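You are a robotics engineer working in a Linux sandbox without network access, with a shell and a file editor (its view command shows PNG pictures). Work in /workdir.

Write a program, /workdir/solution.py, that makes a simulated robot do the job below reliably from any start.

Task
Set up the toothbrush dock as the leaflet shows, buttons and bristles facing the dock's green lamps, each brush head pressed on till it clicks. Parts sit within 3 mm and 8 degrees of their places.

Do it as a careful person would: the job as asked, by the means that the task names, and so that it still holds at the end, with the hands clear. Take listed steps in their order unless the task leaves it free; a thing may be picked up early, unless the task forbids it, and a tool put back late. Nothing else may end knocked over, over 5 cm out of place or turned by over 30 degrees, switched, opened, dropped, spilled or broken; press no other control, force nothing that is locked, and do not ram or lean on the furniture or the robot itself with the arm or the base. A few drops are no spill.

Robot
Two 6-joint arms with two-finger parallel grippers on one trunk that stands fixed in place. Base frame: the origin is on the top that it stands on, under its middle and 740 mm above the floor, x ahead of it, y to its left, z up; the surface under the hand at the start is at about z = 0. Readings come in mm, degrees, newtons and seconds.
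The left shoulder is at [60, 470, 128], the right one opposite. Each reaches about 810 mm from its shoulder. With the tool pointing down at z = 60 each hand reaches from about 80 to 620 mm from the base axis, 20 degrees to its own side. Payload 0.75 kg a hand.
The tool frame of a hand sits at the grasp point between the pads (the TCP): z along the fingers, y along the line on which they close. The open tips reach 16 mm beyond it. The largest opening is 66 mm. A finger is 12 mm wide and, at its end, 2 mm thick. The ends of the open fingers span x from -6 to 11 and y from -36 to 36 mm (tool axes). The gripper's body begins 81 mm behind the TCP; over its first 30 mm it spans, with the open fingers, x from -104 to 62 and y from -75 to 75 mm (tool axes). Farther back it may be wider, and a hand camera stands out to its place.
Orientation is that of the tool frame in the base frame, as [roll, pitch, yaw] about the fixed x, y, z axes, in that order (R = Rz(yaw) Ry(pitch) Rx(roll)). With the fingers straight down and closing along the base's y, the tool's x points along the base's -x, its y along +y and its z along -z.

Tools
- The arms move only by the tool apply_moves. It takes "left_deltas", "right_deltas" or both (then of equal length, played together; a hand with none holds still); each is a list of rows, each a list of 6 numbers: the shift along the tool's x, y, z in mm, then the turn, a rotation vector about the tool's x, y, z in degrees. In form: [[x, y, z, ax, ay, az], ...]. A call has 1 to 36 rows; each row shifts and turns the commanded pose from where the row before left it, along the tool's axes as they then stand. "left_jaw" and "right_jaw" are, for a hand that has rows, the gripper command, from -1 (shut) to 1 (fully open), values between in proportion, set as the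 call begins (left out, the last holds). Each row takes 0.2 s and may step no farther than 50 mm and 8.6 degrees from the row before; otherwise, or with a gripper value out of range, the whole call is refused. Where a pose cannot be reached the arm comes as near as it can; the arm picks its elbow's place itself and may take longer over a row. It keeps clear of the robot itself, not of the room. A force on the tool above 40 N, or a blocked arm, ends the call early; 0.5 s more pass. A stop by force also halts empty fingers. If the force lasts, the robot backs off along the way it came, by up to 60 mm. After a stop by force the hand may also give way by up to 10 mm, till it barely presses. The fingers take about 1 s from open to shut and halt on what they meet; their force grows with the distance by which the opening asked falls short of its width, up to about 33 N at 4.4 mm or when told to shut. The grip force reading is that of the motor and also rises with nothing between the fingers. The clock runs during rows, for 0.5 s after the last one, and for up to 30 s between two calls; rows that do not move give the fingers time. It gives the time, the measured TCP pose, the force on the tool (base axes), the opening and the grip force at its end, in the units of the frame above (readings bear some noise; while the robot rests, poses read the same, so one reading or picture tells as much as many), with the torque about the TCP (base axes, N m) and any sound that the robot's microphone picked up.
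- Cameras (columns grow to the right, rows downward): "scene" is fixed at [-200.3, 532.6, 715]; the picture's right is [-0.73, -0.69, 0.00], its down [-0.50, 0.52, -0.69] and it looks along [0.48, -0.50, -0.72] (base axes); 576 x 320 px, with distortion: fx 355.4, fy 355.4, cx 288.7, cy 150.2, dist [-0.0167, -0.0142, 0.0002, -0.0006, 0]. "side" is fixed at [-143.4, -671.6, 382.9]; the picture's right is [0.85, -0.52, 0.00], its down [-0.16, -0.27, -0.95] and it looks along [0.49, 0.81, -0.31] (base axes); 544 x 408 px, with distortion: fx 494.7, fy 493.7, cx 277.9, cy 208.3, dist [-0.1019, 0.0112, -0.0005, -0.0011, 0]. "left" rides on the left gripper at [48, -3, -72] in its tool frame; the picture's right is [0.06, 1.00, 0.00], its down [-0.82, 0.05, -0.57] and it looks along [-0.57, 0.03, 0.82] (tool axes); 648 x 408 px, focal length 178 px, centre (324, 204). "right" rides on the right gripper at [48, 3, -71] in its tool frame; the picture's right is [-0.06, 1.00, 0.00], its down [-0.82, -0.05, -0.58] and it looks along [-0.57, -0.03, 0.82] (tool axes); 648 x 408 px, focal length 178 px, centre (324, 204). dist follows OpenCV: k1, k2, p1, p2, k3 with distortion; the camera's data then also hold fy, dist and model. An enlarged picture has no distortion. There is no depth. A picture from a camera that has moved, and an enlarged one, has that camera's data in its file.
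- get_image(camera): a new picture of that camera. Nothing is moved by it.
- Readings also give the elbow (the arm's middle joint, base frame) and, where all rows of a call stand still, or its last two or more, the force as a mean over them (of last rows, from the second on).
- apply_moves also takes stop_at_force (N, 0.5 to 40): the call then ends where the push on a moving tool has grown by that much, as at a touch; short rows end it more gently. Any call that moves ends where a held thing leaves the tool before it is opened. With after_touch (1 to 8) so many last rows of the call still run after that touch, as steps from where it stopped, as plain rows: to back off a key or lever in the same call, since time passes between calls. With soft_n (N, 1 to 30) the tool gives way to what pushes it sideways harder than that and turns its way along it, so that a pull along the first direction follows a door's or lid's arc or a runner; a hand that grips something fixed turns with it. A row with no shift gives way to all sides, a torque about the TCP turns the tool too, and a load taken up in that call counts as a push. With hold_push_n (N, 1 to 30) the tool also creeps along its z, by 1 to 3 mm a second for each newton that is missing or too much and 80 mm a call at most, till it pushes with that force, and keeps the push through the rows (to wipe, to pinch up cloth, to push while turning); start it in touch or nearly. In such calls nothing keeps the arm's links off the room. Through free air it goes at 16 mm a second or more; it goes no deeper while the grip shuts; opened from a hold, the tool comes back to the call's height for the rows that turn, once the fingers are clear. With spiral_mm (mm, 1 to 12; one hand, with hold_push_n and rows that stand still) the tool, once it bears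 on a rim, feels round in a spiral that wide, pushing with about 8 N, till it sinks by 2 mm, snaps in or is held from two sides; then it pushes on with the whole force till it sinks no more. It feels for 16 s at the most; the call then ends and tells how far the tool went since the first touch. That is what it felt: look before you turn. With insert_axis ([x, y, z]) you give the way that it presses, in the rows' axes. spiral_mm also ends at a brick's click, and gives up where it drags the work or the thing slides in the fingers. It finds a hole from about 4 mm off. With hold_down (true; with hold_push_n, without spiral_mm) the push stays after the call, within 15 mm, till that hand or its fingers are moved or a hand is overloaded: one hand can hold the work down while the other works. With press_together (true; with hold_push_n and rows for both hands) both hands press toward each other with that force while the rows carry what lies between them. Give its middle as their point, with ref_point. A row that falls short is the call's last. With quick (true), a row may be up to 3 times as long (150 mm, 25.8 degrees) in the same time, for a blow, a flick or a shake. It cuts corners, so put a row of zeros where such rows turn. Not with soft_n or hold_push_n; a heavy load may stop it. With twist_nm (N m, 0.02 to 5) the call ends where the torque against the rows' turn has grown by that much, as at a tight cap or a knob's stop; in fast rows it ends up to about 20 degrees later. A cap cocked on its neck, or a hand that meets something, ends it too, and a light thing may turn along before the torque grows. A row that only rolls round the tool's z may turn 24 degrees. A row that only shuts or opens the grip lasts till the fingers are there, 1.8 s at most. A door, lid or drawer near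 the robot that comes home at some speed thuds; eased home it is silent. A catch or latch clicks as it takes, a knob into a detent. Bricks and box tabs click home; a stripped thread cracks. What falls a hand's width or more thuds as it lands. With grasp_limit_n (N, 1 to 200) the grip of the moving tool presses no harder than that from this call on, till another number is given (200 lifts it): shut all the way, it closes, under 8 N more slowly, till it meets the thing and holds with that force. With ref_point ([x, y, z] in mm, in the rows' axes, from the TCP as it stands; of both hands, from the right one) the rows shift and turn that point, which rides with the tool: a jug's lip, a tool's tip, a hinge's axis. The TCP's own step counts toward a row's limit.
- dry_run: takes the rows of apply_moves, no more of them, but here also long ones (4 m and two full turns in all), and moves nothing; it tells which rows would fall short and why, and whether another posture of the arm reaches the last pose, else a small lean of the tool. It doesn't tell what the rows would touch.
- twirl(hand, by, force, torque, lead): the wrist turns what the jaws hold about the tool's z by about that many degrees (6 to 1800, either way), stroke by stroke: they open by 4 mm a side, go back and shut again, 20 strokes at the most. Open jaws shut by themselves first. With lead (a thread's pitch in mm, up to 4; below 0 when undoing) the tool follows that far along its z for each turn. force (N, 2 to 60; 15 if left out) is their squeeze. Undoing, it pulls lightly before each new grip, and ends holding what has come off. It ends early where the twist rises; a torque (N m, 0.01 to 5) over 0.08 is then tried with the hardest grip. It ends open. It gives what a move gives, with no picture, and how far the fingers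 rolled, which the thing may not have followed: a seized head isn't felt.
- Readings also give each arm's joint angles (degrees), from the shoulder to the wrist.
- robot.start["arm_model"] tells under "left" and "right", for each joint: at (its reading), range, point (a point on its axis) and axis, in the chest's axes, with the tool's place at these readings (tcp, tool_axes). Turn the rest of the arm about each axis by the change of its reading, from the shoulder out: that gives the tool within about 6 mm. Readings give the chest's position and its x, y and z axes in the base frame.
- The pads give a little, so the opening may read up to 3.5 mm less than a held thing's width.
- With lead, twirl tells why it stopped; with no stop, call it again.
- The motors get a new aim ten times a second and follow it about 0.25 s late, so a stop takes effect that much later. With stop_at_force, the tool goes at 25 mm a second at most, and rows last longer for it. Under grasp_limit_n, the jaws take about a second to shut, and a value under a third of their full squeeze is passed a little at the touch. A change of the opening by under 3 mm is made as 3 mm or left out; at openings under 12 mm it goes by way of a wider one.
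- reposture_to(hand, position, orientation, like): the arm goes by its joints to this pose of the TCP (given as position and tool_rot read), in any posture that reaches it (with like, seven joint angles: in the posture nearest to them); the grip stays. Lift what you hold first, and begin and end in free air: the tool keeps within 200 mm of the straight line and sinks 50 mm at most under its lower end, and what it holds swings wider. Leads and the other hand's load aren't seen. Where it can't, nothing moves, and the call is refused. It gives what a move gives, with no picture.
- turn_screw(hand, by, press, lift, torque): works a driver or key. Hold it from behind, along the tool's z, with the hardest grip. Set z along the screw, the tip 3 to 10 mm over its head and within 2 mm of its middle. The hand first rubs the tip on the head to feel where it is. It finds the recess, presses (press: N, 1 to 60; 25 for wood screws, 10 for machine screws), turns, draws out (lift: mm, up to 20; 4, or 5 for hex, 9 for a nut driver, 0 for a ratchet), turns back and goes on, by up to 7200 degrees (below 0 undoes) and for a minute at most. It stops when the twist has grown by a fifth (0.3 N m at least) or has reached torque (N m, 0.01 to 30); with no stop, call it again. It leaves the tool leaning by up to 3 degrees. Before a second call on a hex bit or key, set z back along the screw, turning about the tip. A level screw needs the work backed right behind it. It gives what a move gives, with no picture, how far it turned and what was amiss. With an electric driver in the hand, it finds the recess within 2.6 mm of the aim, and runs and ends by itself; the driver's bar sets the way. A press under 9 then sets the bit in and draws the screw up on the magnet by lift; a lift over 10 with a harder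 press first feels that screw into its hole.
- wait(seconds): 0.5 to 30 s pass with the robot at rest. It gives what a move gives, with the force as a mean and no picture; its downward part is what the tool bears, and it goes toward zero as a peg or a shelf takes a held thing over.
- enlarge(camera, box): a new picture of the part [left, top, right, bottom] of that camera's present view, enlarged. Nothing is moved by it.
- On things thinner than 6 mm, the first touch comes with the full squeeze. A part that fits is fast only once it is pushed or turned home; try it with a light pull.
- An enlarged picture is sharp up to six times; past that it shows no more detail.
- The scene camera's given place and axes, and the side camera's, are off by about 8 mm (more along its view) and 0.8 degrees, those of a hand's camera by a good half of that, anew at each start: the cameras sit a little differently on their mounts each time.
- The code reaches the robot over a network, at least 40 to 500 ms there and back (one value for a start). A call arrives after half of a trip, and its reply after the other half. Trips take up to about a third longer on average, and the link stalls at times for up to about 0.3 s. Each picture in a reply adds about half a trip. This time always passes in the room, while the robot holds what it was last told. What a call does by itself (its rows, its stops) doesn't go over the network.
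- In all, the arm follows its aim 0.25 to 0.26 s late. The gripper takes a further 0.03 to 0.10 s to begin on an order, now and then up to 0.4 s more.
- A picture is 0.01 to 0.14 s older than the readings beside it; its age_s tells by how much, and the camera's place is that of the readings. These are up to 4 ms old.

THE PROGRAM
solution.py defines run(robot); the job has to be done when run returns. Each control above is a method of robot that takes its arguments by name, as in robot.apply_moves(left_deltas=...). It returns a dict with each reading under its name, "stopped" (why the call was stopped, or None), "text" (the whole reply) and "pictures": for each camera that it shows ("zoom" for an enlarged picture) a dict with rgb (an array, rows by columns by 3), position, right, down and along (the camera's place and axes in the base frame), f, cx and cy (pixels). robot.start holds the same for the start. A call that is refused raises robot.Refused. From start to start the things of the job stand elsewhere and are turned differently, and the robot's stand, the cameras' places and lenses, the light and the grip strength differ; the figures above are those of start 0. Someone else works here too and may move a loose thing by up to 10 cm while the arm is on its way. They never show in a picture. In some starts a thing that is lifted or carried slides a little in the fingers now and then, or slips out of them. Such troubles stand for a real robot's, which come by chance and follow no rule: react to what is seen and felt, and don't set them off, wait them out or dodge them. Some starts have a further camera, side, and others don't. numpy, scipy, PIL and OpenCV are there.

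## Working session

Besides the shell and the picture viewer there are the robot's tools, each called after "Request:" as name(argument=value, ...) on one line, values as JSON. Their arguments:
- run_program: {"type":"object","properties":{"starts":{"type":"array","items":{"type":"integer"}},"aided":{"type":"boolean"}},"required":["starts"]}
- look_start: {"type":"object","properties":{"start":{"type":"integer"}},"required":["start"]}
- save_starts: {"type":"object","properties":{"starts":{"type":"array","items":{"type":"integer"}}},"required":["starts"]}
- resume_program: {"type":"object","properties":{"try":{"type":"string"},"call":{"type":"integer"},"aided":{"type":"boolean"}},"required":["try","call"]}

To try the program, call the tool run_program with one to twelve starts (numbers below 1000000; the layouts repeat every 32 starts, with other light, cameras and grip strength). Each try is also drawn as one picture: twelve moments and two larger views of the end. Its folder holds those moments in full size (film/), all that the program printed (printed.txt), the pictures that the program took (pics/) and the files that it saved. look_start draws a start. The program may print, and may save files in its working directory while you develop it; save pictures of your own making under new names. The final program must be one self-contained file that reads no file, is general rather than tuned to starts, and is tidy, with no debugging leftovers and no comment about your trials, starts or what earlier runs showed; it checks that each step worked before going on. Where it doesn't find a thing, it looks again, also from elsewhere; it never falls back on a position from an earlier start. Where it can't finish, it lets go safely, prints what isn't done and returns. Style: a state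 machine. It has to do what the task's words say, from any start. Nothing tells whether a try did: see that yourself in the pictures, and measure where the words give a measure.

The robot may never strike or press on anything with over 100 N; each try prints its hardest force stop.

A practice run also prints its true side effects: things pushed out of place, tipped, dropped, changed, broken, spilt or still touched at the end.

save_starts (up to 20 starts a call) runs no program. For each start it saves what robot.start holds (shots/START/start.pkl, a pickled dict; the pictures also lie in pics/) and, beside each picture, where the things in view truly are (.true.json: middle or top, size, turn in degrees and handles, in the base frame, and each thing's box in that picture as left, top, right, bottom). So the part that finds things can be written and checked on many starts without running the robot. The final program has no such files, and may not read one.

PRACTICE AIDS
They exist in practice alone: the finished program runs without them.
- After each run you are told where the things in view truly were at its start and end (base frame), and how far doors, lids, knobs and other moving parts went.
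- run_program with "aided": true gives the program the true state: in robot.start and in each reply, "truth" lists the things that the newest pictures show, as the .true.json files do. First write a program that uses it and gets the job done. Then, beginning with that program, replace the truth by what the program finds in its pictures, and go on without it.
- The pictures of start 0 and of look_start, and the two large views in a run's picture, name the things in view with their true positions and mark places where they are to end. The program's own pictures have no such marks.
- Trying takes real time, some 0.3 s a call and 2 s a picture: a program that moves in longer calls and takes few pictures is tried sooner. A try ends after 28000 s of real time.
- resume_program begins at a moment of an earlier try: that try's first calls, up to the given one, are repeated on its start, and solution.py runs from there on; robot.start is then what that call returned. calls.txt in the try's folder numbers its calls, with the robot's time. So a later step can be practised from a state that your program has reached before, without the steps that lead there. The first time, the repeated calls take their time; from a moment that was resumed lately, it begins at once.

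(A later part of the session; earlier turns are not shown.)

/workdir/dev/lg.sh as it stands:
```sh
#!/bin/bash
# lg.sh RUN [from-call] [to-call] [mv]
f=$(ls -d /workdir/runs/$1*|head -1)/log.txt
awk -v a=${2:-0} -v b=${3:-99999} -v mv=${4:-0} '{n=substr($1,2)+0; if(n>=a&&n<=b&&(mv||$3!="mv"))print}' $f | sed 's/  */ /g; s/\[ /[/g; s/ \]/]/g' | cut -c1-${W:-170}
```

Request:
run_program(starts=[15,16,20,21,23,24,25,26], aided=true)

```text
start 15: the program ran to its end; ended at 810 s after 494 calls; force stops 0; side effects: none; picture: runs/032_start15/film.png
truly, at the start (base frame, mm): toothbrush dock middle [186.0, 90.0, 21.0], turned 13.0 degrees; drip tray middle [397.0, 287.0, 8.0], turned 82.0 degrees; pink toothbrush handle middle [486.0, 104.0, 93.0], turned -86.0 degrees; yellow name ring middle [181.0, -218.0, 5.0], turned -108.0 degrees; black toothbrush handle middle [508.0, 232.0, 93.0], turned -122.0 degrees; green name ring middle [403.0, -230.0, 5.0], turned 80.0 degrees; teal toothbrush handle middle [497.0, 168.0, 93.0], turned -92.0 degrees; orange name ring middle [425.0, -6.0, 5.0], turned -107.0 degrees; brush head middle [287.0, -119.0, 50.0], turned -83.0 degrees; brush head middle [294.0, -174.0, 50.0], turned -83.0 degrees; brush head middle [301.0, -228.0, 50.0], turned -83.0 degrees; peg board middle [296.0, -174.0, 14.0], turned -83.0 degrees; handle block middle [497.0, 168.0, 12.0], turned -100.0 degrees; leaflet middle [672.0, -70.0, 133.0], turned -88.0 degrees
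truly, at the end (base frame, mm): toothbrush dock middle [186.0, 90.0, 21.0], turned 13.0 degrees; drip tray middle [186.0, 95.0, 32.0], turned 13.0 degrees; pink toothbrush handle middle [126.0, 82.0, 116.0], turned 13.0 degrees; yellow name ring middle [126.0, 82.0, 173.0], turned -104.0 degrees; black toothbrush handle middle [185.0, 95.0, 116.0], turned 15.0 degrees; green name ring middle [185.0, 95.0, 173.0], turned -106.0 degrees; teal toothbrush handle middle [243.0, 109.0, 116.0], turned 12.0 degrees; orange name ring middle [243.0, 109.0, 173.0], turned 17.0 degrees; brush head middle [127.0, 80.0, 215.0], turned 15.0 degrees; brush head middle [244.0, 107.0, 215.0], turned 14.0 degrees; brush head middle [185.0, 93.0, 215.0], turned 14.0 degrees; peg board middle [294.0, -179.0, 14.0], turned -82.0 degrees
The dock is set up.

start 16: the program ran to its end; ended at 1023 s after 610 calls; force stops 0; side effects: none; picture: runs/032_start16/film.png
truly, at the start (base frame, mm): toothbrush dock middle [505.0, 56.0, 21.0], turned 90.0 degrees; drip tray middle [190.0, -148.0, 8.0], turned -19.0 degrees; pink toothbrush handle middle [329.0, 103.0, 93.0], turned -104.0 degrees; yellow name ring middle [304.0, -311.0, 5.0], turned 120.0 degrees; black toothbrush handle middle [391.0, 218.0, 93.0], turned -140.0 degrees; green name ring middle [337.0, -51.0, 5.0], turned 133.0 degrees; teal toothbrush handle middle [360.0, 160.0, 93.0], turned -110.0 degrees; orange name ring middle [206.0, -405.0, 5.0], turned 128.0 degrees; brush head middle [480.0, -181.0, 50.0], turned -70.0 degrees; brush head middle [499.0, -233.0, 50.0], turned -70.0 degrees; brush head middle [517.0, -285.0, 50.0], turned -70.0 degrees; handle block middle [360.0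, 160.0, 12.0], turned -118.0 degrees; peg board middle [501.0, -232.0, 14.0], turned -70.0 degrees; leaflet middle [671.0, -139.0, 133.0], turned -91.0 degrees
truly, at the end (base frame, mm): toothbrush dock middle [505.0, 56.0, 21.0], turned 90.0 degrees; drip tray middle [500.0, 57.0, 32.0], turned -90.0 degrees; pink toothbrush handle middle [500.0, -4.0, 116.0], turned 86.0 degrees; yellow name ring middle [500.0, -4.0, 173.0], turned 11.0 degrees; black toothbrush handle middle [499.0, 56.0, 116.0], turned 89.0 degrees; green name ring middle [499.0, 56.0, 173.0], turned -156.0 degrees; teal toothbrush handle middle [499.0, 116.0, 116.0], turned 89.0 degrees; orange name ring middle [499.0, 116.0, 173.0], turned -142.0 degrees; brush head middle [501.0, 56.0, 215.0], turned 91.0 degrees; brush head middle [502.0, -4.0, 215.0], turned 91.0 degrees; brush head middle [502.0, 116.0, 215.0], turned 89.0 degrees; handle block middle [359.0, 161.0, 12.0], turned -118.0 degrees
The dock is set up.

start 20: the program ran to its end; ended at 887 s after 498 calls; force stops 0; side effects: none; picture: runs/032_start20/film.png
truly, at the start (base frame, mm): toothbrush dock middle [365.0, 177.0, 21.0], turned -21.0 degrees; drip tray middle [222.0, 404.0, 8.0], turned -132.0 degrees; pink toothbrush handle middle [382.0, 354.0, 93.0], turned -96.0 degrees; yellow name ring middle [143.0, 9.0, 5.0], turned -139.0 degrees; black toothbrush handle middle [427.0, 476.0, 93.0], turned -132.0 degrees; green name ring middle [365.0, 27.0, 5.0], turned -90.0 degrees; teal toothbrush handle middle [404.0, 415.0, 93.0], turned -102.0 degrees; orange name ring middle [276.0, 30.0, 5.0], turned 11.0 degrees; brush head middle [474.0, -48.0, 50.0], turned -95.0 degrees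; brush head middle [469.0, -102.0, 50.0], turned -95.0 degrees; brush head middle [464.0, -157.0, 50.0], turned -95.0 degrees; handle block middle [404.0, 415.0, 12.0], turned -110.0 degrees
truly, at the end (base frame, mm): toothbrush dock middle [365.0, 177.0, 21.0], turned -21.0 degrees; drip tray middle [368.0, 181.0, 32.0], turned 159.0 degrees; pink toothbrush handle middle [311.0, 203.0, 116.0], turned -22.0 degrees; yellow name ring middle [311.0, 204.0, 173.0], turned -172.0 degrees; black toothbrush handle middle [368.0, 181.0, 116.0], turned -21.0 degrees; green name ring middle [368.0, 181.0, 173.0], turned -73.0 degrees; teal toothbrush handle middle [424.0, 160.0, 116.0], turned -21.0 degrees; orange name ring middle [423.0, 160.0, 173.0], turned 30.0 degrees; brush head middle [423.0, 158.0, 215.0], turned -22.0 degrees; brush head middle [310.0, 201.0, 216.0], turned -22.0 degrees; brush head middle [367.0, 180.0, 215.0], turned -23.0 degrees; handle block middle [401.0, 416.0, 12.0], turned -110.0 degrees
The dock is set up.

start 21: the program ran to its end; ended at 1159 s after 642 calls; force stops 0; side effects: none; picture: runs/032_start21/film.png
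truly, at the start (base frame, mm): toothbrush dock middle [292.0, 87.0, 21.0], turned -179.0 degrees; drip tray middle [73.0, 240.0, 8.0], turned -28.0 degrees; pink toothbrush handle middle [284.0, 279.0, 93.0], turned -110.0 degrees; yellow name ring middle [107.0, 8.0, 5.0], turned -6.0 degrees; black toothbrush handle middle [357.0, 387.0, 93.0], turned -146.0 degrees; green name ring middle [135.0, 70.0, 5.0], turned -31.0 degrees; teal toothbrush handle middle [321.0, 333.0, 93.0], turned -116.0 degrees; orange name ring middle [170.0, -95.0, 5.0], turned -150.0 degrees; brush head middle [334.0, -47.0, 50.0], turned -85.0 degrees; brush head middle [339.0, -101.0, 50.0], turned -85.0 degrees; brush head middle [343.0, -156.0, 50.0], turned -85.0 degrees; peg board middle [341.0, -101.0, 14.0], turned -85.0 degrees; leaflet middle [514.0, 100.0, 133.0], turned -90.0 degrees; handle block middle [321.0, 333.0, 12.0], turned -124.0 degrees
truly, at the end (base frame, mm): toothbrush dock middle [292.0, 87.0, 21.0], turned -179.0 degrees; drip tray middle [293.0, 82.0, 32.0], turned -179.0 degrees; pink toothbrush handle middle [352.0, 84.0, 116.0], turned 174.0 degrees; yellow name ring middle [352.0, 85.0, 173.0], turned 57.0 degrees; black toothbrush handle middle [292.0, 83.0, 116.0], turned -178.0 degrees; green name ring middle [292.0, 83.0, 173.0], turned 21.0 degrees; teal toothbrush handle middle [232.0, 81.0, 116.0], turned -178.0 degrees; orange name ring middle [232.0, 81.0, 173.0], turned -154.0 degrees; brush head middle [352.0, 86.0, 215.0], turned -169.0 degrees; brush head middle [232.0, 82.0, 215.0], turned 180.0 degrees; brush head middle [292.0, 85.0, 215.0], turned -178.0 degrees; handle block middle [319.0, 334.0, 12.0], turned -124.0 degrees
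The dock is set up.

start 23: the program ran to its end; ended at 767 s after 455 calls; force stops 0; side effects: none; picture: runs/032_start23/film.png
truly, at the start (base frame, mm): toothbrush dock middle [236.0, 2.0, 21.0], turned -58.0 degrees; drip tray middle [161.0, 226.0, 8.0], turned 96.0 degrees; pink toothbrush handle middle [444.0, -16.0, 93.0], turned -67.0 degrees; yellow name ring middle [58.0, -275.0, 5.0], turned -76.0 degrees; black toothbrush handle middle [424.0, 112.0, 93.0], turned -103.0 degrees; green name ring middle [292.0, -180.0, 5.0], turned -33.0 degrees; teal toothbrush handle middle [434.0, 48.0, 93.0], turned -73.0 degrees; orange name ring middle [458.0, -156.0, 5.0], turned 45.0 degrees; brush head middle [510.0, -254.0, 50.0], turned -103.0 degrees; brush head middle [498.0, -307.0, 50.0], turned -103.0 degrees; brush head middle [486.0, -361.0, 50.0], turned -103.0 degrees; handle block middle [434.0, 48.0, 12.0], turned -81.0 degrees; leaflet middle [621.0, 18.0, 133.0], turned -81.0 degrees
truly, at the end (base frame, mm): toothbrush dock middle [236.0, 2.0, 21.0], turned -58.0 degrees; drip tray middle [242.0, 4.0, 32.0], turned 122.0 degrees; pink toothbrush handle middle [209.0, 55.0, 116.0], turned -59.0 degrees; yellow name ring middle [209.0, 55.0, 173.0], turned -124.0 degrees; black toothbrush handle middle [241.0, 4.0, 116.0], turned -58.0 degrees; green name ring middle [240.0, 4.0, 173.0], turned -44.0 degrees; teal toothbrush handle middle [272.0, -47.0, 116.0], turned -59.0 degrees; orange name ring middle [272.0, -47.0, 173.0], turned 77.0 degrees; brush head middle [239.0, 3.0, 215.0], turned -57.0 degrees; brush head middle [271.0, -48.0, 215.0], turned -58.0 degrees; brush head middle [208.0, 54.0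, 215.0], turned -58.0 degrees; peg board middle [493.0, -308.0, 14.0], turned -103.0 degrees
The dock is set up.

start 24: the program ran to its end; ended at 1292 s after 680 calls; force stops 0; side effects: none; picture: runs/032_start24/film.png
truly, at the start (base frame, mm): toothbrush dock middle [299.0, 146.0, 21.0], turned -125.0 degrees; drip tray middle [245.0, 376.0, 8.0], turned -44.0 degrees; pink toothbrush handle middle [475.0, 303.0, 93.0], turned -62.0 degrees; yellow name ring middle [389.0, -64.0, 5.0], turned 141.0 degrees; black toothbrush handle middle [444.0, 429.0, 93.0], turned -98.0 degrees; green name ring middle [187.0, -256.0, 5.0], turned -73.0 degrees; teal toothbrush handle middle [459.0, 366.0, 93.0], turned -68.0 degrees; orange name ring middle [498.0, -271.0, 5.0], turned -154.0 degrees; brush head middle [279.0, -112.0, 50.0], turned -69.0 degrees; brush head middle [299.0, -163.0, 50.0], turned -69.0 degrees; brush head middle [319.0, -214.0, 50.0], turned -69.0 degrees; peg board middle [301.0, -162.0, 14.0], turned -69.0 degrees; handle block middle [459.0, 366.0, 12.0], turned -76.0 degrees; leaflet middle [655.0, 156.0, 133.0], turned -83.0 degrees
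truly, at the end (base frame, mm): toothbrush dock middle [299.0, 146.0, 21.0], turned -125.0 degrees; drip tray middle [304.0, 143.0, 32.0], turned -125.0 degrees; pink toothbrush handle middle [337.0, 192.0, 116.0], turned -125.0 degrees; yellow name ring middle [337.0, 192.0, 173.0], turned 28.0 degrees; black toothbrush handle middle [303.0, 143.0, 116.0], turned -125.0 degrees; green name ring middle [303.0, 144.0, 173.0], turned -69.0 degrees; teal toothbrush handle middle [268.0, 94.0, 116.0], turned -126.0 degrees; orange name ring middle [268.0, 94.0, 173.0], turned 171.0 degrees; brush head middle [266.0, 95.0, 215.0], turned -124.0 degrees; brush head middle [335.0, 193.0, 215.0], turned -123.0 degrees; brush head middle [301.0, 145.0, 215.0], turned -126.0 degrees; handle block middle [458.0, 366.0, 12.0], turned -76.0 degrees; peg board middle [297.0, -159.0, 14.0], turned -69.0 degrees
The dock is set up.

start 25: the program ran to its end; ended at 828 s after 524 calls; force stops 0; side effects: none; picture: runs/032_start25/film.png
truly, at the start (base frame, mm): toothbrush dock middle [166.0, 84.0, 21.0], turned 75.0 degrees; drip tray middle [-10.0, 246.0, 8.0], turned 109.0 degrees; pink toothbrush handle middle [340.0, 302.0, 93.0], turned -46.0 degrees; yellow name ring middle [71.0, -90.0, 5.0], turned -170.0 degrees; black toothbrush handle middle [276.0, 415.0, 93.0], turned -82.0 degrees; green name ring middle [409.0, -209.0, 5.0], turned -96.0 degrees; teal toothbrush handle middle [308.0, 358.0, 93.0], turned -52.0 degrees; orange name ring middle [295.0, -23.0, 5.0], turned 167.0 degrees; brush head middle [154.0, -102.0, 50.0], turned -72.0 degrees; brush head middle [171.0, -154.0, 50.0], turned -72.0 degrees; brush head middle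 [188.0, -207.0, 50.0], turned -72.0 degrees; handle block middle [308.0, 358.0, 12.0], turned -60.0 degrees; leaflet middle [550.0, 158.0, 133.0], turned -90.0 degrees; peg board middle [173.0, -154.0, 14.0], turned -72.0 degrees
truly, at the end (base frame, mm): toothbrush dock middle [166.0, 84.0, 21.0], turned 75.0 degrees; drip tray middle [162.0, 86.0, 32.0], turned -105.0 degrees; pink toothbrush handle middle [146.0, 27.0, 116.0], turned 74.0 degrees; yellow name ring middle [71.0, -90.0, 5.0], turned -170.0 degrees; black toothbrush handle middle [162.0, 85.0, 116.0], turned 74.0 degrees; green name ring middle [162.0, 86.0, 173.0], turned 46.0 degrees; teal toothbrush handle middle [177.0, 143.0, 116.0], turned 75.0 degrees; orange name ring middle [177.0, 144.0, 173.0], turned -130.0 degrees; brush head middle [158.0, -99.0, 50.0], turned -62.0 degrees; brush head middle [179.0, 142.0, 215.0], turned 74.0 degrees; brush head middle [163.0, 85.0, 216.0], turned 74.0 degrees; handle block middle [306.0, 360.0, 12.0], turned -60.0 degrees; peg board middle [174.0, -150.0, 14.0], turned -74.0 degrees
Not in place: yellow ring, brush head 2

start 26: the program ran to its end; ended at 777 s after 469 calls; force stops 0; side effects: none; picture: runs/032_start26/film.png
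truly, at the start (base frame, mm): toothbrush dock middle [344.0, 154.0, 21.0], turned 138.0 degrees; drip tray middle [241.0, 369.0, 8.0], turned 120.0 degrees; pink toothbrush handle middle [454.0, 354.0, 93.0], turned -75.0 degrees; yellow name ring middle [136.0, -57.0, 5.0], turned -154.0 degrees; black toothbrush handle middle [451.0, 484.0, 93.0], turned -111.0 degrees; green name ring middle [197.0, -13.0, 5.0], turned -162.0 degrees; teal toothbrush handle middle [452.0, 419.0, 93.0], turned -81.0 degrees; orange name ring middle [170.0, 147.0, 5.0], turned -146.0 degrees; brush head middle [358.0, -77.0, 50.0], turned -128.0 degrees; brush head middle [325.0, -121.0, 50.0], turned -128.0 degrees; brush head middle [291.0, -164.0, 50.0], turned -128.0 degrees; peg board middle [326.0, -122.0, 14.0], turned -128.0 degrees; handle block middle [452.0, 419.0, 12.0], turned -89.0 degrees; leaflet middle [584.0, 62.0, 133.0], turned -92.0 degrees
truly, at the end (base frame, mm): toothbrush dock middle [344.0, 154.0, 21.0], turned 138.0 degrees; drip tray middle [341.0, 151.0, 32.0], turned -42.0 degrees; pink toothbrush handle middle [385.0, 111.0, 116.0], turned 138.0 degrees; yellow name ring middle [385.0, 111.0, 173.0], turned -124.0 degrees; black toothbrush handle middle [341.0, 151.0, 116.0], turned 139.0 degrees; green name ring middle [340.0, 150.0, 173.0], turned -134.0 degrees; teal toothbrush handle middle [296.0, 191.0, 116.0], turned 139.0 degrees; orange name ring middle [296.0, 191.0, 173.0], turned -118.0 degrees; brush head middle [387.0, 112.0, 215.0], turned 138.0 degrees; brush head middle [297.0, 192.0, 215.0], turned 139.0 degrees; brush head middle [342.0, 152.0, 215.0], turned 139.0 degrees; handle block middle [451.0, 419.0, 12.0], turned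 -89.0 degrees
The dock is set up.
```

```bash
cd /workdir/dev && cat dg.sh; for s in 15 16 20 21 23 24 25 26; do echo $s $(grep -c BUG /workdir/runs/032_start$s/log.txt) $(grep -c TROUBLE /workdir/runs/032_start$s/log.txt) $(grep -c LOST /workdir/runs/032_start$s/log.txt); done; W=130 ./dg.sh 032_start21 | grep -v "guesses" | cut -c1-150 | tail -90
```

```text
#!/bin/bash
# digest: dg.sh RUN [from to]
f=$(ls -d /workdir/runs/$1*|head -1)/log.txt
awk -v a=${2:-0} -v b=${3:-99999} '{n=substr($1,2)+0} /^\[/{ok=(n>=a&&n<=b)} ok' $f | grep -v "TEXT head pan, tilt: [^|]*$" | grep -E "PLAN|LOST|INTERRUPTED|BUG|Error|FORCED|judge.*False|guesses|thud|survey.*None" | sed -E 's/array|[][()]//g; s/ +/ /g; s/\., /,/g; s/, /,/g' | cut -c1-${W:-150}
15 0 0 0
16 0 0 0
20 0 0 0
21 0 0 1
23 0 0 1
24 0 0 0
25 0 0 0
26 0 0 1
79 t177 PLAN drip tray left cost 16.6 lean 20 q -72. 4. 132. -15. 59. 145. spot None
90 t204 INTERRUPTED stopped in row 8 left hand: the held thing left the tool; the commanded pose is now the measured one
108 t239 PLAN drip tray left cost 16.5 lean 20 q -73. 3. 135. -16. 58. -36. spot None
149 t310 PLAN black handle left cost 2.6 lean 0 q -17. -6. 117. 1. 69. 68. spot None
189 t374 PLAN pink handle left cost 2.8 lean 0 q -40. -8. 119. 1. 69. -61. spot None
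224 t429 judge pink handle 0.09 -0.85 -0.25 0.04 -0.09 22.24 False 22.24
224 t429 PLAN pink handle left cost 2.8 lean 0 q -53. 27. 67. 1. 86. -28. spot None
242 t459 PLAN teal handle left cost 2.8 lean 0 q -29. -8. 119. 1. 69. 37. spot None
276 t512 PLAN green ring left cost 5.2 lean 10 q -75. 18. 109. -11. 49. -107. spot None
305 t561 PLAN yellow ring left cost 9.0 lean 20 q -75. 31. 89. -21. 63. -75. spot None
339 t618 PLAN orange ring right cost 5.4 lean 20 q 68. 11. 123. 16. 33. 132. spot None
374 t675 PLAN brush head 1 right cost 11.8 lean 0 q 49. 23. 96. -5. 64. -47. spot 240. -35. 0. 0. 0. 30.
392 t712 PLAN brush head 1 left cost 1.6 lean 0 q -71. 43. 62. 1. 75. -101. spot None
444 t804 PLAN brush head 2 left cost 5.3 lean 20 q -67. 40. 67. 16. 58. 131. spot None
491 t882 PLAN brush head 3 right cost 11.3 lean 28 q 44. 39. 72. 18. 88. -127. spot None
495 t894 LOST brush head 3
514 t929 PLAN brush head 3 right cost 11.6 lean 0 q 55. 29. 85. -5. 69. -131. spot 240. -35. 0. -0. -0. -150.
535 t969 PLAN brush head 3 left cost 1.6 lean 0 q -71. 43. 62. 1. 75. -102. spot None
584 t1052 judge pink handle 0.4 -0.95 -0.1 -0.13 -0.12 -16.54 False -9.44
588 t1060 PLAN pink handle left cost 12.1 lean 28 q -42. 29. 67. -27. 90. 103. spot None
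600 t1082 INTERRUPTED the fingers do not get round the part
601 t1086 PLAN pink handle left cost 12.0 lean 28 q -42. 22. 78. -28. 77. 88. spot None
611 t1102 INTERRUPTED the fingers do not get round the part
612 t1105 PLAN pink handle left cost 14.9 lean 35 q -41. 15. 91. -35. 62. 78. spot None
```

```bash
cd /workdir/dev && W=130 ./dg.sh 032_start25 | grep -v "guesses" | cut -c1-150 | grep -i -n "yellow\|TROUBLE\|LOST" | head -40; python3 t45.py 032_start15 032_start16 032_start20 032_start21 032_start23 032_start24 032_start25 032_start26
```

```text
9:268 t454 PLAN yellow ring right cost 19.0 lean 35 q 75. 7. 134. 67. 27. -101. spot None
11:278 t466 PLAN yellow ring right cost 24.3 lean 35 q 74. 7. 135. 67. 28. 77. spot None
13:288 t481 PLAN yellow ring right cost 39.4 lean 35 q 74. 7. 134. 66. 28. -101. spot None
15:298 t497 PLAN yellow ring right cost 44.0 lean 35 q 74. 7. 135. 67. 28. 77. spot None
17:308 t512 PLAN yellow ring right cost 59.4 lean 35 q 75. 7. 134. 66. 28. -101. spot None
19:318 t528 PLAN yellow ring right cost 63.8 lean 35 q 74. 7. 135. 67. 28. 77. spot None
21:328 t543 PLAN yellow ring right cost 79.4 lean 35 q 75. 7. 134. 66. 28. -101. spot None
23:338 t558 PLAN yellow ring right cost 84.2 lean 35 q 74. 7. 135. 67. 28. 77. spot None
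PICK 0 123 z pct [-3.1 -1.7 -0.3  4.6 12.2] xy [1.  3.4 7. ]
PICK 1 76 z pct [-1.5 -1.1  0.1  8.4 11.7] xy [1.  3.  7.6]
PICK 2 50 z pct [-2.9 -2.1  0.2 10.1 11.2] xy [1.4 4.2 6.7]
PICK 3 26 z pct [-1.8 -1.1 -0.1  5.1  8.8] xy [1.2 2.1 3.8]
ALIGN 0 81 z pct [-4.3 -1.9 -0.3  1.3  3. ] xy [1.  1.9 2.2]
ALIGN 1 69 z pct [-2.5 -1.8 -0.1  1.8  3.4] xy [0.8 1.8 2.4]
ALIGN 2 50 z pct [-4.  -1.9 -0.3  1.7  3.8] xy [1.  1.7 2.4]
ALIGN 3 40 z pct [-2.7 -1.9 -0.1  1.5  2.2] xy [0.8 1.6 2.2]
SET_DOWN 0 21 z pct [-2.9 -2.1 -0.5  0.2 15.7] xy [0.9 2.3 4.4]
SET_DOWN 1 7 z pct [-1.6 -1.4 -0.6 -0.  -0. ] xy [1.4 2.1 2.2]
SET_DOWN 2 4 z pct [-0.3 -0.1  0.8  1.1  1.1] xy [0.7 1.3 1.5]
SET_DOWN 3 1 z pct [1. 1. 1. 1. 1.] xy [1.1 1.1 1.1]
-50 0 slide lead 1 14 slide err q1 -0.11 0.24 settle err [-0.01  0.05  0.14  0.05  0.   -0.08] 0.33 z 1.3 3.3
-50 0 slide lead -1 3 slide err q1 -0.23 0.02 settle err [-0.06 -0.06 -0.11 -0.09  0.05  0.04] 0.11 z -0.9 0.3
0 20 slide lead 1 9 slide err q1 -0.14 0.31 settle err [-0.06 -0.01  0.09 -0.01  0.02  0.13] 0.29 z 0.4 1.9
0 20 slide lead -1 70 slide err q1 -0.11 0.22 settle err [-0.01 -0.02  0.03 -0.07 -0.08 -0.07] 0.19 z 0.1 1.9
20 35 slide lead -1 61 slide err q1 -0.16 0.28 settle err [ 0.01 -0.1   0.05  0.   -0.08  0.01] 0.19 z -0.6 1.8
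35 50 slide lead -1 49 slide err q1 -0.13 0.27 settle err [-0.   -0.05  0.02 -0.03 -0.08  0.01] 0.31 z -0.3 3.8
50 70 slide lead -1 11 slide err q1 -0.14 0.25 settle err [-0.03 -0.03 -0.16  0.01  0.03  0.02] 0.27 z -1.2 2.7
```

```bash
cd /workdir/dev && W=170 ./lg.sh 032_start25 268 290 | cut -c1-190 | head -60
```

```text
[268 t454] fit 99 black handle r share 0.92 n 141 miss 0.45 sur 0.7 f 533 moved [0.1 -0.26 -0.54 0.07 0.12 -0.1] true [161.0, 85.0, 116.0] 74 tilt=0 foot_top_z=[28.0, 203
[268 t454] panel black handle True 0.72 3.0 0.72 True
[268 t454] judge green ring [0.26 0.18 0.26 0.09 0.19 80.03] True 0.0
[268 t454] STATE CHOOSE green ring real 400 cpu 32
[268 t454] PLAN yellow ring right cost 19.0 lean 35 q [75. 7. 134. 67. 27. -101.] spot None
[268 t454] STATE PICK yellow ring real 400 cpu 32
[270 t457] fit 100 yellow ring r share 1.00 n 101 miss 0.18 sur 0.8 f 1027 moved [0.41 -0.22 0.72 -0.03 0.06 -0.01] true [71.0, -90.0, 5.0] -170 tilt=0 foot_top_z=[0.0, 9
[272 t460] settle [3.26 8.21 13.21 3.26 -2.02 1.73] [0.1 1.47 0.6 -1.09 0.4 3.58]
[273 t460] fit 101 yellow ring r share 1.00 n 85 miss 0.20 sur 0.8 f 1060 moved [0.18 -0. 0.74 -0.1 0.03 -0.] true [71.0, -90.0, 5.0] -170 tilt=0 foot_top_z=[0.0, 9.0]
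[273 t460] grasp off [-12.11 -6.75 -7.64 1.78 -1.88 -3.37]
[274 t462] settle [4.23 7.04 11.95 2.96 -2.33 1.69] [0.12 1.45 0.5 -0.44 0.64 3.09]
[275 t462] fit 102 yellow ring r share 0.99 n 84 miss 0.19 sur 0.9 f 1071 moved [-0.09 0.01 0.79 -0.12 0.05 0.] true [71.0, -90.0, 5.0] -170 tilt=0 foot_top_z=[0.0, 9.0]
[275 t462] grasp off [-10.04 -7.22 -7.52 1.92 -1.4 -3.4]
[276 t463] settle [4.21 6.81 11.99 2.82 -1.9 1.24] [0.2 1.45 0.46 -0.61 0.5 2.7]
[277 t463] fit 103 yellow ring r share 0.99 n 84 miss 0.18 sur 0.8 f 1071 moved [-0.09 -0.3 0.7 -0.12 0.04 0.01] true [71.0, -90.0, 5.0] -170 tilt=0 foot_top_z=[0.0, 9.0]
[277 t463] grasp off [-10.2 -7.26 -7.61 1.79 -1.5 -2.75]
[277 t463] INTERRUPTED the fingers do not get round the part
[277 t463] STATE RECOVER yellow ring real 410 cpu 32
[278 t466] STATE CHOOSE yellow ring real 412 cpu 32
[278 t466] PLAN yellow ring right cost 24.3 lean 35 q [74. 7. 135. 67. 28. 77.] spot None
[278 t466] STATE PICK yellow ring real 412 cpu 32
[280 t472] fit 104 yellow ring r share 0.99 n 95 miss 0.29 sur 1.3 f 1071 moved [0.53 0.49 1.19 -0. 0.08 0.01] true [71.0, -90.0, 5.0] -170 tilt=0 foot_top_z=[0.0, 9.0]
[282 t476] settle [-0.42 3.56 5.4 1.32 -1.27 1.38] [-0.38 0.67 0.32 0.25 0.31 1.2]
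[283 t476] fit 105 yellow ring r share 0.94 n 90 miss 0.24 sur 1.4 f 971 moved [-0.1 0.02 1.23 -0.01 0.04 0.] true [71.0, -90.0, 5.0] -170 tilt=0 foot_top_z=[0.0, 9.0]
[283 t476] grasp off [5.71 1.49 -2.54 -0.63 0.54 -2.12]
[284 t477] settle [0.64 4.41 5.64 1.66 -1.22 1.17] [-0.2 0.61 0.28 -0.69 0.4 2.13]
[285 t477] fit 106 yellow ring r share 0.93 n 89 miss 0.27 sur 1.3 f 973 moved [-0.04 0.32 1.18 0.01 0.02 -0.] true [71.0, -90.0, 5.0] -170 tilt=0 foot_top_z=[0.0, 9.0]
[285 t477] grasp off [5.89 2.64 -2.82 -0.86 0.82 -2.02]
[286 t479] settle [1.99 3.72 5.24 1.52 -1.38 0.71] [-0.14 0.7 0.13 -0.51 0.74 1.71]
[287 t479] fit 107 yellow ring r share 0.93 n 89 miss 0.22 sur 1.3 f 973 moved [0.17 -0.25 1.11 0.01 0.06 0.] true [71.0, -90.0, 5.0] -170 tilt=0 foot_top_z=[0.0, 9.0]
[287 t479] grasp off [5.12 3.55 -2.9 -1.22 0.6 -1.72]
[287 t479] INTERRUPTED the fingers do not get round the part
[287 t479] STATE RECOVER yellow ring real 427 cpu 33
[288 t481] STATE CHOOSE yellow ring real 428 cpu 33
[288 t481] PLAN yellow ring right cost 39.4 lean 35 q [74. 7. 134. 66. 28. -101.] spot None
[288 t481] STATE PICK yellow ring real 428 cpu 33
[290 t488] fit 108 yellow ring r share 0.99 n 99 miss 0.16 sur 0.9 f 1021 moved [-0.35 -0.46 0.77 -0.02 0.01 -0.] true [71.0, -90.0, 5.0] -170 tilt=0 foot_top_z=[0.0, 9.0
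```

```bash
cd /workdir/dev && cat m5_arm.py
```

```text
from m4_parts import *  # BUILD-DROP
from m0_dev import *  # BUILD-DROP
# ---------------------------------------------------------------- arms and their calibration

PLAY = np.array([0.1, 0.2, 0.38, 0.18, 0.24, 0.12])         # degrees by which a moving joint trails its command
PLAY_PER_LOAD = np.array([0, 0.075, 0, 0, 0, 0])            # and so many more for each N m that it bears
SAG = np.array([0, 0.12, 0.055, 0.8, 0.25, 0])              # degrees by which it gives way for each N m
REST_SCATTER = spread_of(0.1, 0.3, 0.22, 0.2, 0.25, 0.15)     # degrees by which it comes to rest off the expected place
STIFFNESS = np.array([0.75, 4.6, 3.9, 0.7, 0.65, 0.2])      # N m per degree
ARM_DOUBT = np.array([4, 4, 4, 0.5, 0.5, 0.5] + [2.2] * 6 + [0.01, 0.15, 0.15, 0.3, 0.3, 0.01] + [0.9, 0.9, 0.9, 0.4, 0.4, 0.4])
CAMERA_NOISE = spread_of(0.5, 0.5, 0.5, 0.12, 0.12, 0.12)
FULL_OPENING = 66.0
TOUCH = 8.0   # newtons upward that are more than the joints' friction shows


class Interrupted(Exception):
    """A move ended before its last row, or the thing in the hand is gone."""


class Arm:
    """An arm: where its fingers and camera truly are, and moves that allow for the play in its joints."""

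    def __init__(self, robot, side):
        self.robot, self.side = robot, side
        self.load, self.in_hand, self.held_width = None, None, 0.0
        self.heard_click, self.mount_readings = False, []
        self.take(robot.start)
        self.resync()
        self.posture_in(Picture(robot.start["pictures"][side]))
        self.eye = self.mount   # the camera, seen from the fingers
        self.set_errors(np.zeros(len(ARM_DOUBT)))

    @property
    def mount(self):
        """Where the readings put the camera on the hand."""
        return step_of(np.median(self.mount_readings, 0))

    def posture_in(self, pic):
        """The joint angles at which a picture was taken."""
        self.mount_readings.append(six(inv(fk(self.side, self.q)) @ pic.given))
        return ik(self.side, pic.given @ inv(self.mount))

    def set_errors(self, errors):
        """Errors of the base's pose, the joints' zeros, their sag under weight, and the camera's mount."""
        self.errors = errors
        self.base = pose(SHOULDER[self.side]) @ step_of(errors[:6]) @ pose(-SHOULDER[self.side])
        self.wrist = self.eye @ step_of(errors[18:])

    def bent(self, q):
        return q + self.errors[6:12] + self.errors[12:18] * weight_torques(self.side, q)

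    def camera_at(self, q):
        return self.base @ fk(self.side, self.bent(q)) @ self.wrist

    def tool_at(self, q):
        return self.camera_at(q) @ inv(self.eye)

    def joints_for(self, T):
        q = ik(self.side, inv(self.base) @ T @ self.eye @ inv(self.wrist)) - self.errors[6:12]
        return q - self.errors[12:18] * weight_torques(self.side, q)

    def camera_rates(self, q):
        """How the camera's pose, in its own axes, changes with each of the errors."""
        camera = fk(self.side, self.bent(q)) @ self.wrist
        joints = adjoint(pose(R=camera[:3, :3].T)) @ jacobian(self.side, self.bent(q), camera[:3, 3])
        return np.hstack([adjoint(inv(camera) @ pose(SHOULDER[self.side])), joints, joints * weight_torques(self.side, q), np.eye(6)])

    @property
    def tool(self):
        return self.tool_at(self.q)

    @property
    def dropped(self):
        return self.load is not None and self.opening < self.held_width - max(1.5, 0.35 * self.held_width)

    @property
    def lead(self):
        """By how much the command has to be ahead of the goal, for the joints' play and their sag."""
        torques = weight_torques(self.side, self.goal)
        return self.leaning * (PLAY + PLAY_PER_LOAD * np.abs(torques)) - SAG * torques

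    def take(self, reply):
        turn = Rotation.from_euler("xyz", reply[self.side + "_tool_rot"], degrees=True)
        self.q = ik(self.side, pose(reply[self.side + "_position"], turn.as_matrix()))
        self.opening = float(reply[self.side + "_gripper_width"])
        self.force = np.array(reply[self.side + "_force"], float)
        if self.load:
            self.load.put(self.tool @ self.in_hand)
        self.listen(reply)

    def listen(self, reply):
        self.heard_click |= any("heard" in line and ("snap" in line or "click" in line) for line in reply["text"].splitlines())

    def resync(self):
        """Takes the command to stand where the arm does."""
        self.command, self.goal, self.leaning, self.trim = self.q.copy(), self.q.copy(), np.zeros(6), np.zeros(6)
        J = jacobian(self.side, self.q, np.zeros(3))
        self.command_doubt = 36 * J @ REST_SCATTER @ J.T

    def send(self, commands, opening=None, **options):
        """Plays a list of joint commands as rows."""
        rows = []
        for command in commands:
            whole = six(inv(fk(self.side, self.command)) @ fk(self.side, command))
            parts = 1 + int(max(np.linalg.norm(whole[:3]) / 45, np.linalg.norm(whole[3:]) / 8.2))
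            poses = fk(self.side, np.linspace(self.command, command, parts + 1))
            rows += six(inv(poses[:-1]) @ poses[1:]).tolist()
            self.command = np.array(command)
        if opening is not None:
            options[self.side + "_jaw"] = float(np.clip(2 * opening / FULL_OPENING - 1, -1, 1))
        for first in range(0, len(rows), 36):
            reply = self.robot.apply_moves(**{self.side + "_deltas": rows[first:first + 36]}, **options)
            self.take(reply)
            trace_move(self, reply, len(rows))  # DEV
            if reply["stopped"] or "out of reach" in reply["text"]:
                self.resync()
                raise Interrupted(reply["stopped"] or "a pose was out of reach")
            if self.dropped:
                self.goal = self.command - self.lead - self.trim
                raise Interrupted("the fingers are empty")

    def follow(self, path, pace=30.0, **options):
        """Goes through a list of joint angles at so many mm a row, each joint led by its play."""
        commands = []
        for q in path:
            ends = fk(self.side, np.linspace(self.goal, q, 5))
            steps = six(inv(ends[:-1]) @ ends[1:])
            length = max(np.linalg.norm(steps[:, :3], axis=1).sum() / pace, np.linalg.norm(steps[:, 3:], axis=1).sum() / min(7.0, pace / 2))
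            for point in np.linspace(self.goal, q, 2 + int(length))[1:]:
                self.leaning = np.clip(self.leaning + 20 * (point - self.goal), -1, 1)
                self.goal = point
                commands.append(point + self.lead + self.trim)
        self.send(commands + commands[-1:], **options)

    def travel(self, path, pace=30.0, **options):
        """A move through free air; what is left of the way then shows where the command truly stands."""
        self.trim = np.zeros(6)
        self.follow(path, pace, **options)
        J = jacobian(self.side, self.q, np.zeros(3))
        noise = J @ REST_SCATTER @ J.T
        gain = self.command_doubt @ np.linalg.inv(self.command_doubt + noise)
        self.command = self.command + np.linalg.solve(J, gain @ J @ np.clip(self.q - self.goal, -3, 3))
        self.command_doubt = (np.eye(6) - gain) @ self.command_doubt + 0.002 * noise

    def correct(self, gain, goal=None):
        """Takes part of what the joints still lack into the next commands."""
        self.trim = self.trim + gain * np.clip((self.goal if goal is None else goal) - self.q, -1.5, 1.5)

    def slide(self, *ends, pace=15.0, **options):
        """Takes the tool along straight ways from the last goal through these poses."""
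        poses = [self.tool_at(self.goal)]
        for end in ends:
            way = six(inv(poses[-1]) @ end)
            count = 1 + int(max(np.linalg.norm(way[:3]) / (0.95 * pace), np.linalg.norm(way[3:]) / 6))
            poses += [poses[-1] @ step_of(way * k / count) for k in range(1, count + 1)]
        path = self.joints_for(np.array(poses[1:]))
        self.check_reach(path)
        self.follow(path, pace, **options)

    def check_reach(self, path):
        """Refuses a way through nearby poses on which a joint would pass its limit or have to swing round."""
        if joint_room(path).min() < -0.4 or np.abs(np.diff(np.vstack([self.goal, path]), axis=0)).max() > 45:
            raise Interrupted("the way is out of reach")

    def settle(self, T, tolerance, point=(0, 0, 0), tries=4, rise=10.0):
        """Comes to rest at a pose from above, every joint leaning the way that it will go on; the miss counts at a point of the tool."""
        above, q = path = self.joints_for(np.array([shifted(T, rise * UP), T]))
        self.check_reach(path)
        way = np.where(q < above, -1, 1) * np.maximum(np.abs(q - above), 0.25)
        for attempt in range(tries):
            self.follow([q - way, q], 6.0)
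            miss = np.r_[carry(self.tool, point) - carry(T, point), six(self.tool @ inv(T))[3:]]
            trace("settle", miss, self.goal - self.q)  # DEV
            if max(np.linalg.norm(miss[:2]), abs(miss[2]) / 3, np.linalg.norm(miss[3:])) < tolerance or self.force[2] > TOUCH + 3:
                return
            if attempt < tries - 1:
                self.correct(0.7 if attempt == 0 else 0.45)

    def push(self, T, force, point):
        """Aims at a pose, with the joints' commands so far ahead that the tool pushes with this force at a point."""
        ahead = np.degrees(jacobian(self.side, self.q, point)[:3].T @ force) / 1000 / STIFFNESS
        self.goal = self.joints_for(T)
        self.send(list(np.linspace(self.command, self.goal + self.lead + self.trim + ahead, 4)[[1, 2, 3, 3]]))

    def relax(self):
        """Brings the command back to where the arm stands, so that it stops pressing."""
        self.goal, self.leaning, self.trim = self.q.copy(), np.zeros(6), np.zeros(6)
        self.send(list(np.linspace(self.command, self.goal + self.lead, 3)[1:]))

    def set_opening(self, opening, **options):
        self.send([self.command] * 5, opening, **options)


class Calibration:
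    """Fits the errors of both arms, and the places of the things that they saw, to all sightings at once."""

    def __init__(self, arms):
        self.arms, self.marks, self.sightings = arms, [], []
        self.cov = np.diag(np.tile(ARM_DOUBT ** 2, len(arms)))

    def _rates(self, arm, q, seen, mark):
        rates = np.zeros((6, len(self.arms) * len(ARM_DOUBT) + 3 * len(self.marks)))
        first = self.arms.index(arm) * len(ARM_DOUBT)
        rates[:, first:first + len(ARM_DOUBT)] = adjoint(inv(seen)) @ arm.camera_rates(q)
        if mark is not None:
            first = len(self.arms) * len(ARM_DOUBT) + 3 * mark
            rates[:, first:first + 3] = -np.eye(6)[:, [0, 1, 5]]
        return rates

    def doubt(self, arm, q, T, mark=None, last_view=None):
        """Covariance, in a thing's axes, of where it appears to this arm's camera, given its mark or its last view."""
        seen = inv(arm.camera_at(q)) @ T
        rates = self._rates(arm, q, seen, mark)
        if mark is None and last_view:
            rates -= self._rates(*last_view, inv(last_view[0].camera_at(last_view[1])) @ T, None)
        return rates @ self.cov @ rates.T + 2 * moved_spread(inv(seen), CAMERA_NOISE)

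    def add(self, arm, q, fit, mark=None):
        """Takes in the sighting of a thing that stands on the table, and returns the number of its mark."""
        seen = inv(arm.camera_at(q)) @ fit.T
        if mark is None:
            mark = len(self.marks)
            self.marks.append(upright(*fit.T[:2, 3], 0, yaw_of(fit.T)))
        info = fit.info / 1.5
        weight = info @ np.linalg.inv(np.eye(6) + moved_spread(inv(seen), CAMERA_NOISE) @ info)
        self.sightings.append((arm, q, seen, (weight + weight.T) / 2 / max(1.0, fit.miss / 0.33) ** 6, mark))
        for _ in range(3):
            self._improve()
        return mark

    def _improve(self):
        errors = np.concatenate([arm.errors for arm in self.arms] + [np.zeros(3 * len(self.marks))])
        prior = np.concatenate([np.tile(ARM_DOUBT ** -2, len(self.arms)), np.full(3 * len(self.marks), 1e-6)])
        normal, pull = np.diag(prior), prior * errors
        for arm, q, seen, weight, mark in self.sightings:
            miss, rates = six(inv(self.marks[mark]) @ arm.camera_at(q) @ seen), self._rates(arm, q, seen, mark)
            normal += rates.T @ weight @ rates
            pull += rates.T @ weight @ miss
        self.cov = np.linalg.inv(normal)
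        errors -= self.cov @ pull
        for k, arm in enumerate(self.arms):
            arm.set_errors(errors[k * len(ARM_DOUBT):(k + 1) * len(ARM_DOUBT)])
        for k, (x, y, yaw) in enumerate(errors[len(self.arms) * len(ARM_DOUBT):].reshape(-1, 3)):
            self.marks[k] = self.marks[k] @ upright(x, y, 0, yaw)
```

```bash
cd /workdir/dev && cat lg.sh; W=200 ./lg.sh 032_start25 269 277 1 | cut -c1-220 | grep -v "fit\|grasp off" | head -30; cat dev_trace.py | head -80
```

```text
#!/bin/bash
# lg.sh RUN [from-call] [to-call] [mv]
f=$(ls -d /workdir/runs/$1*|head -1)/log.txt
awk -v a=${2:-0} -v b=${3:-99999} -v mv=${4:-0} '{n=substr($1,2)+0; if(n>=a&&n<=b&&(mv||$3!="mv"))print}' $f | sed 's/  */ /g; s/\[ /[/g; s/ \]/]/g' | cut -c1-${W:-170}
[269 t457] mv r 11 [75. -94. 79.] err [-0.02 -0.15 -0.07 0.14 0.02 -0.18] cmd [0.08 -1.16 0.14 0.52 -0.23 -0.3] q [75. -2. 130. 48. 35. -80.] F [0. 2. 0.] w 40.4 
[271 t459] mv r 5 [78. -90. 34.] err [0.09 0.2 0.65 0.54 0.08 1.38] cmd [0.02 0.2 0.88 0.89 -0.14 1.26] q [75. 5. 133. 62. 28. -98.] F [-0. -3. 13.] w 40.4 
[272 t460] mv r 4 [79. -86. 34.] err [0.1 1.47 0.6 -1.09 0.4 3.58] cmd [0.25 1.58 1.22 -0.43 0.23 4.29] q [75. 6. 133. 67. 27. -104.] F [-0. -5. 25.] w 40.4 
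[272 t460] settle [3.26 8.21 13.21 3.26 -2.02 1.73] [0.1 1.47 0.6 -1.09 0.4 3.58]
[274 t462] mv r 5 [80. -87. 33.] err [0.12 1.45 0.5 -0.44 0.64 3.09] cmd [0.27 1.57 1.12 0.22 0.48 3.8] q [74. 6. 133. 67. 27. -104.] F [-0. -3. 26.] w 40.4 
[274 t462] settle [4.23 7.04 11.95 2.96 -2.33 1.69] [0.12 1.45 0.5 -0.44 0.64 3.09]
[276 t463] mv r 5 [80. -87. 33.] err [0.2 1.45 0.46 -0.61 0.5 2.7] cmd [0.35 1.57 1.08 0.05 0.33 3.41] q [74. 6. 133. 67. 27. -103.] F [0. -3. 22.] w 40.4 
[276 t463] settle [4.21 6.81 11.99 2.82 -1.9 1.24] [0.2 1.45 0.46 -0.61 0.5 2.7]
[277 t463] INTERRUPTED the fingers do not get round the part
[277 t463] STATE RECOVER yellow ring real 410 cpu 32
import pickle, time, os
np.set_printoptions(precision=2, suppress=True, linewidth=220)
_LOG = open('log.txt', 'w'); _T0 = time.time(); _N = {'fit': 0, 'call': 0, 't': 0, 'truth': {}}
def trace(*a):
    print(f"[{_N['call']} t{_N['t']:.0f}]", *[round(x, 2) if isinstance(x, float) else x for x in a], file=_LOG, flush=True)
def trace_move(arm, reply, rows):
    trace('   mv', arm.side[0], rows, arm.tool[:3, 3].round(), 'err', arm.goal - arm.q, 'cmd', arm.command - arm.q, 'q', arm.q.round(), 'F', arm.force.round(), 'w', arm.opening, reply['stopped'] or '',
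          _extra(reply))
    if _extra(reply): trace('TEXT', _extra(reply))
def _extra(reply): return ' | '.join(l for l in reply['text'].splitlines() if not l.startswith(('t:', 'left_', 'right_', 'chest', 'left joints', 'right joints')))
def _true(t, T):
    c = carry(T, t.middle); tr = [x for x in _N.get('now') or [] if all(w in x['name'] for w in t.name.split()[:2])]
    if not tr: return ''
    x = min(tr, key=lambda x: np.linalg.norm(x['centre'] - c))
    return f"true {np.round(x['centre'], 1).tolist()} {x['yaw']:.0f}" + ''.join(f' {k}={v}' for k, v in x.items() if k not in ('name', 'centre', 'yaw', 'box', 'size'))
def trace_fit(pics, thing, T, cov, others, fit, starts):
    _N['fit'] += 1; n = _N['fit']; pic = pics[0]
    trace(' fit', n, thing.name, pic.arm.side[0], f'share {fit.share:.2f} n {fit.count} miss {fit.miss:.2f} sur {fit.surprise:.1f} f {pic.f:.0f}', 'moved', six(inv(T) @ fit.T), _true(thing, fit.T))
    os.makedirs('fits', exist_ok=True)
    pickle.dump(dict(pics=[dict(png=cv2.imencode('.png', p.raw.astype(np.uint8))[1], gain=(p.rgb.sum((0, 1)) / p.raw.sum((0, 1))), f=p.f, centre=p.centre, camera=p.camera) for p in pics],
                     name=thing.name, faced=thing.faced, T=T, cov=cov, fit=fit.T, share=fit.share, starts=np.array(starts), opening=pic.opening, tool=pic.arm.tool_at(pic.q),
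                     riders=[(t.name, o) for t, o in thing.riders.items()], others=[(t.name, t.T) for t in _N['job'].eyes.known(thing) if any(s is t.shape for s, _ in others)]), open(f'fits/{n}.pkl', 'wb'))
def trace_state(job, state):
    _N['job'] = job
    trace('STATE', state.name, job.step.part.name if job.step else '', f'real {time.time() - _T0:.0f} cpu {time.process_time():.0f}')
    os.makedirs('st', exist_ok=True)
    if not os.path.exists(f"st/{_N['call']}.pkl"): _Out(open(f"st/{_N['call']}.pkl", 'wb'), job).dump((job, state, _N['call'], _N['truth']))
class _Out(pickle.Pickler):
    def __init__(s, f, job): super().__init__(f); s.job = job
    def persistent_id(s, o):
        if isinstance(o, type) and globals().get(o.__name__) is o and o.__module__ == __name__: return ('cls', o.__name__)
        if isinstance(o, _Spy): return ('robot',)
        if isinstance(o, Shape): return ('shape', [t.name + '-' * (t.faceless is o) for t in s.job.things if o in (t.shape, t.faceless)][0])
        if isinstance(o, np.ndarray) and o.size > 200000: return ('big',)
class _In(pickle.Unpickler):
    def __init__(s, f, robot):
        super().__init__(f); s.robot = robot
        L = [make_pole(), make_dock(), make_leaflet(), make_tray(), *make_holders()] + [make_handle(c) for c, _ in BRUSHES] + [make_ring(c) for _, c in BRUSHES] + [make_head(k) for k in (1, 2, 3)]
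        s.shapes = {t.name: t.shape for t in L} | {t.name + '-': t.faceless for t in L}
    def persistent_load(s, p):
        return globals()[p[1]] if p[0] == 'cls' else s.robot if p[0] == 'robot' else s.shapes[p[1]] if p[0] == 'shape' else None
def _resume(robot, path):
    job, state, _N['call'], _N['truth'] = _In(open(path, 'rb'), _Spy(robot)).load()
    for t in job.things:
        if not hasattr(t, 'fell_at'): t.fell_at = None
        if not hasattr(t, 'misses'): t.misses = 0
    if not hasattr(job, 'errands'): job.errands = []
    _N['fit'] = 1000; job.run(state)
def trace_trouble(e):
    import traceback
    trace('INTERRUPTED', e) if isinstance(e, Interrupted) else trace('BUG', traceback.format_exc())
def trace_plan(job):
    p = job.plan; T = job.step.part.T @ p.tool
    trace('PLAN', job.step.part.name, p.arm.side, f'cost {p.cost:.1f} lean {180 - lean_of(T):.0f}', 'q', p.arm.joints_for(T).round(), 'spot', None if p.spot is None else six(p.spot).round())
def trace_survey(job):
    for t in job.things[1:]:
        if t.T is None: trace('  survey', t.name, None); continue
        c = carry(t.T, t.middle); tr = [x for x in _N['truth'].values() if all(w in x['name'] for w in t.name.split()[:2])]
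        tr = min(tr, key=lambda x: np.linalg.norm(x['centre'] - c)) if tr else None
        trace('  survey', t.name, t.T[:3, 3].round(1), round(yaw_of(t.T), 1), round(lean_of(t.T), 1), *(('off', (c - tr['centre'])[:2].round(1), round(wrap(yaw_of(t.T) - tr['yaw']), 1)) if tr else ()))
    for a in job.arms: trace('  errors', a.errors)
    for arm, q, seen, w, mark in job.eyes.calibration.sightings: trace('  resid', arm.side[0], mark, q.round(), six(inv(job.eyes.calibration.marks[mark]) @ arm.camera_at(q) @ seen))
class _Spy:
    def __init__(s, robot): s._r = robot; s.start = robot.start; s.Refused = robot.Refused; s._see(robot.start)
    def _see(s, r):
        _N['t'] = r.get('t', _N['t']); _N['now'] = r.get('truth')
        for x in r.get('truth') or []: _N['truth'][x['name'] + (str(x['centre']) if 'head' in x['name'] else '')] = x
    def __getattr__(s, k):
        def call(**a):
            _N['call'] += 1; r = getattr(s._r, k)(**a); s._see(r); return r
        return call
def trace_views(job, views):
    if _N['call'] < 60: return
    os.makedirs('views', exist_ok=True)
    pickle.dump([dict(png=cv2.imencode('.png', p.raw.astype(np.uint8))[1], gain=(p.rgb.sum((0, 1)) / p.raw.sum((0, 1))), f=p.f, centre=p.centre, camera=p.camera, q=p.q, side=p.arm.side, opening=p.opening, rods=p.robot_rods) for p in views], open(f"views/{_N['call']}.pkl", 'wb'))
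```

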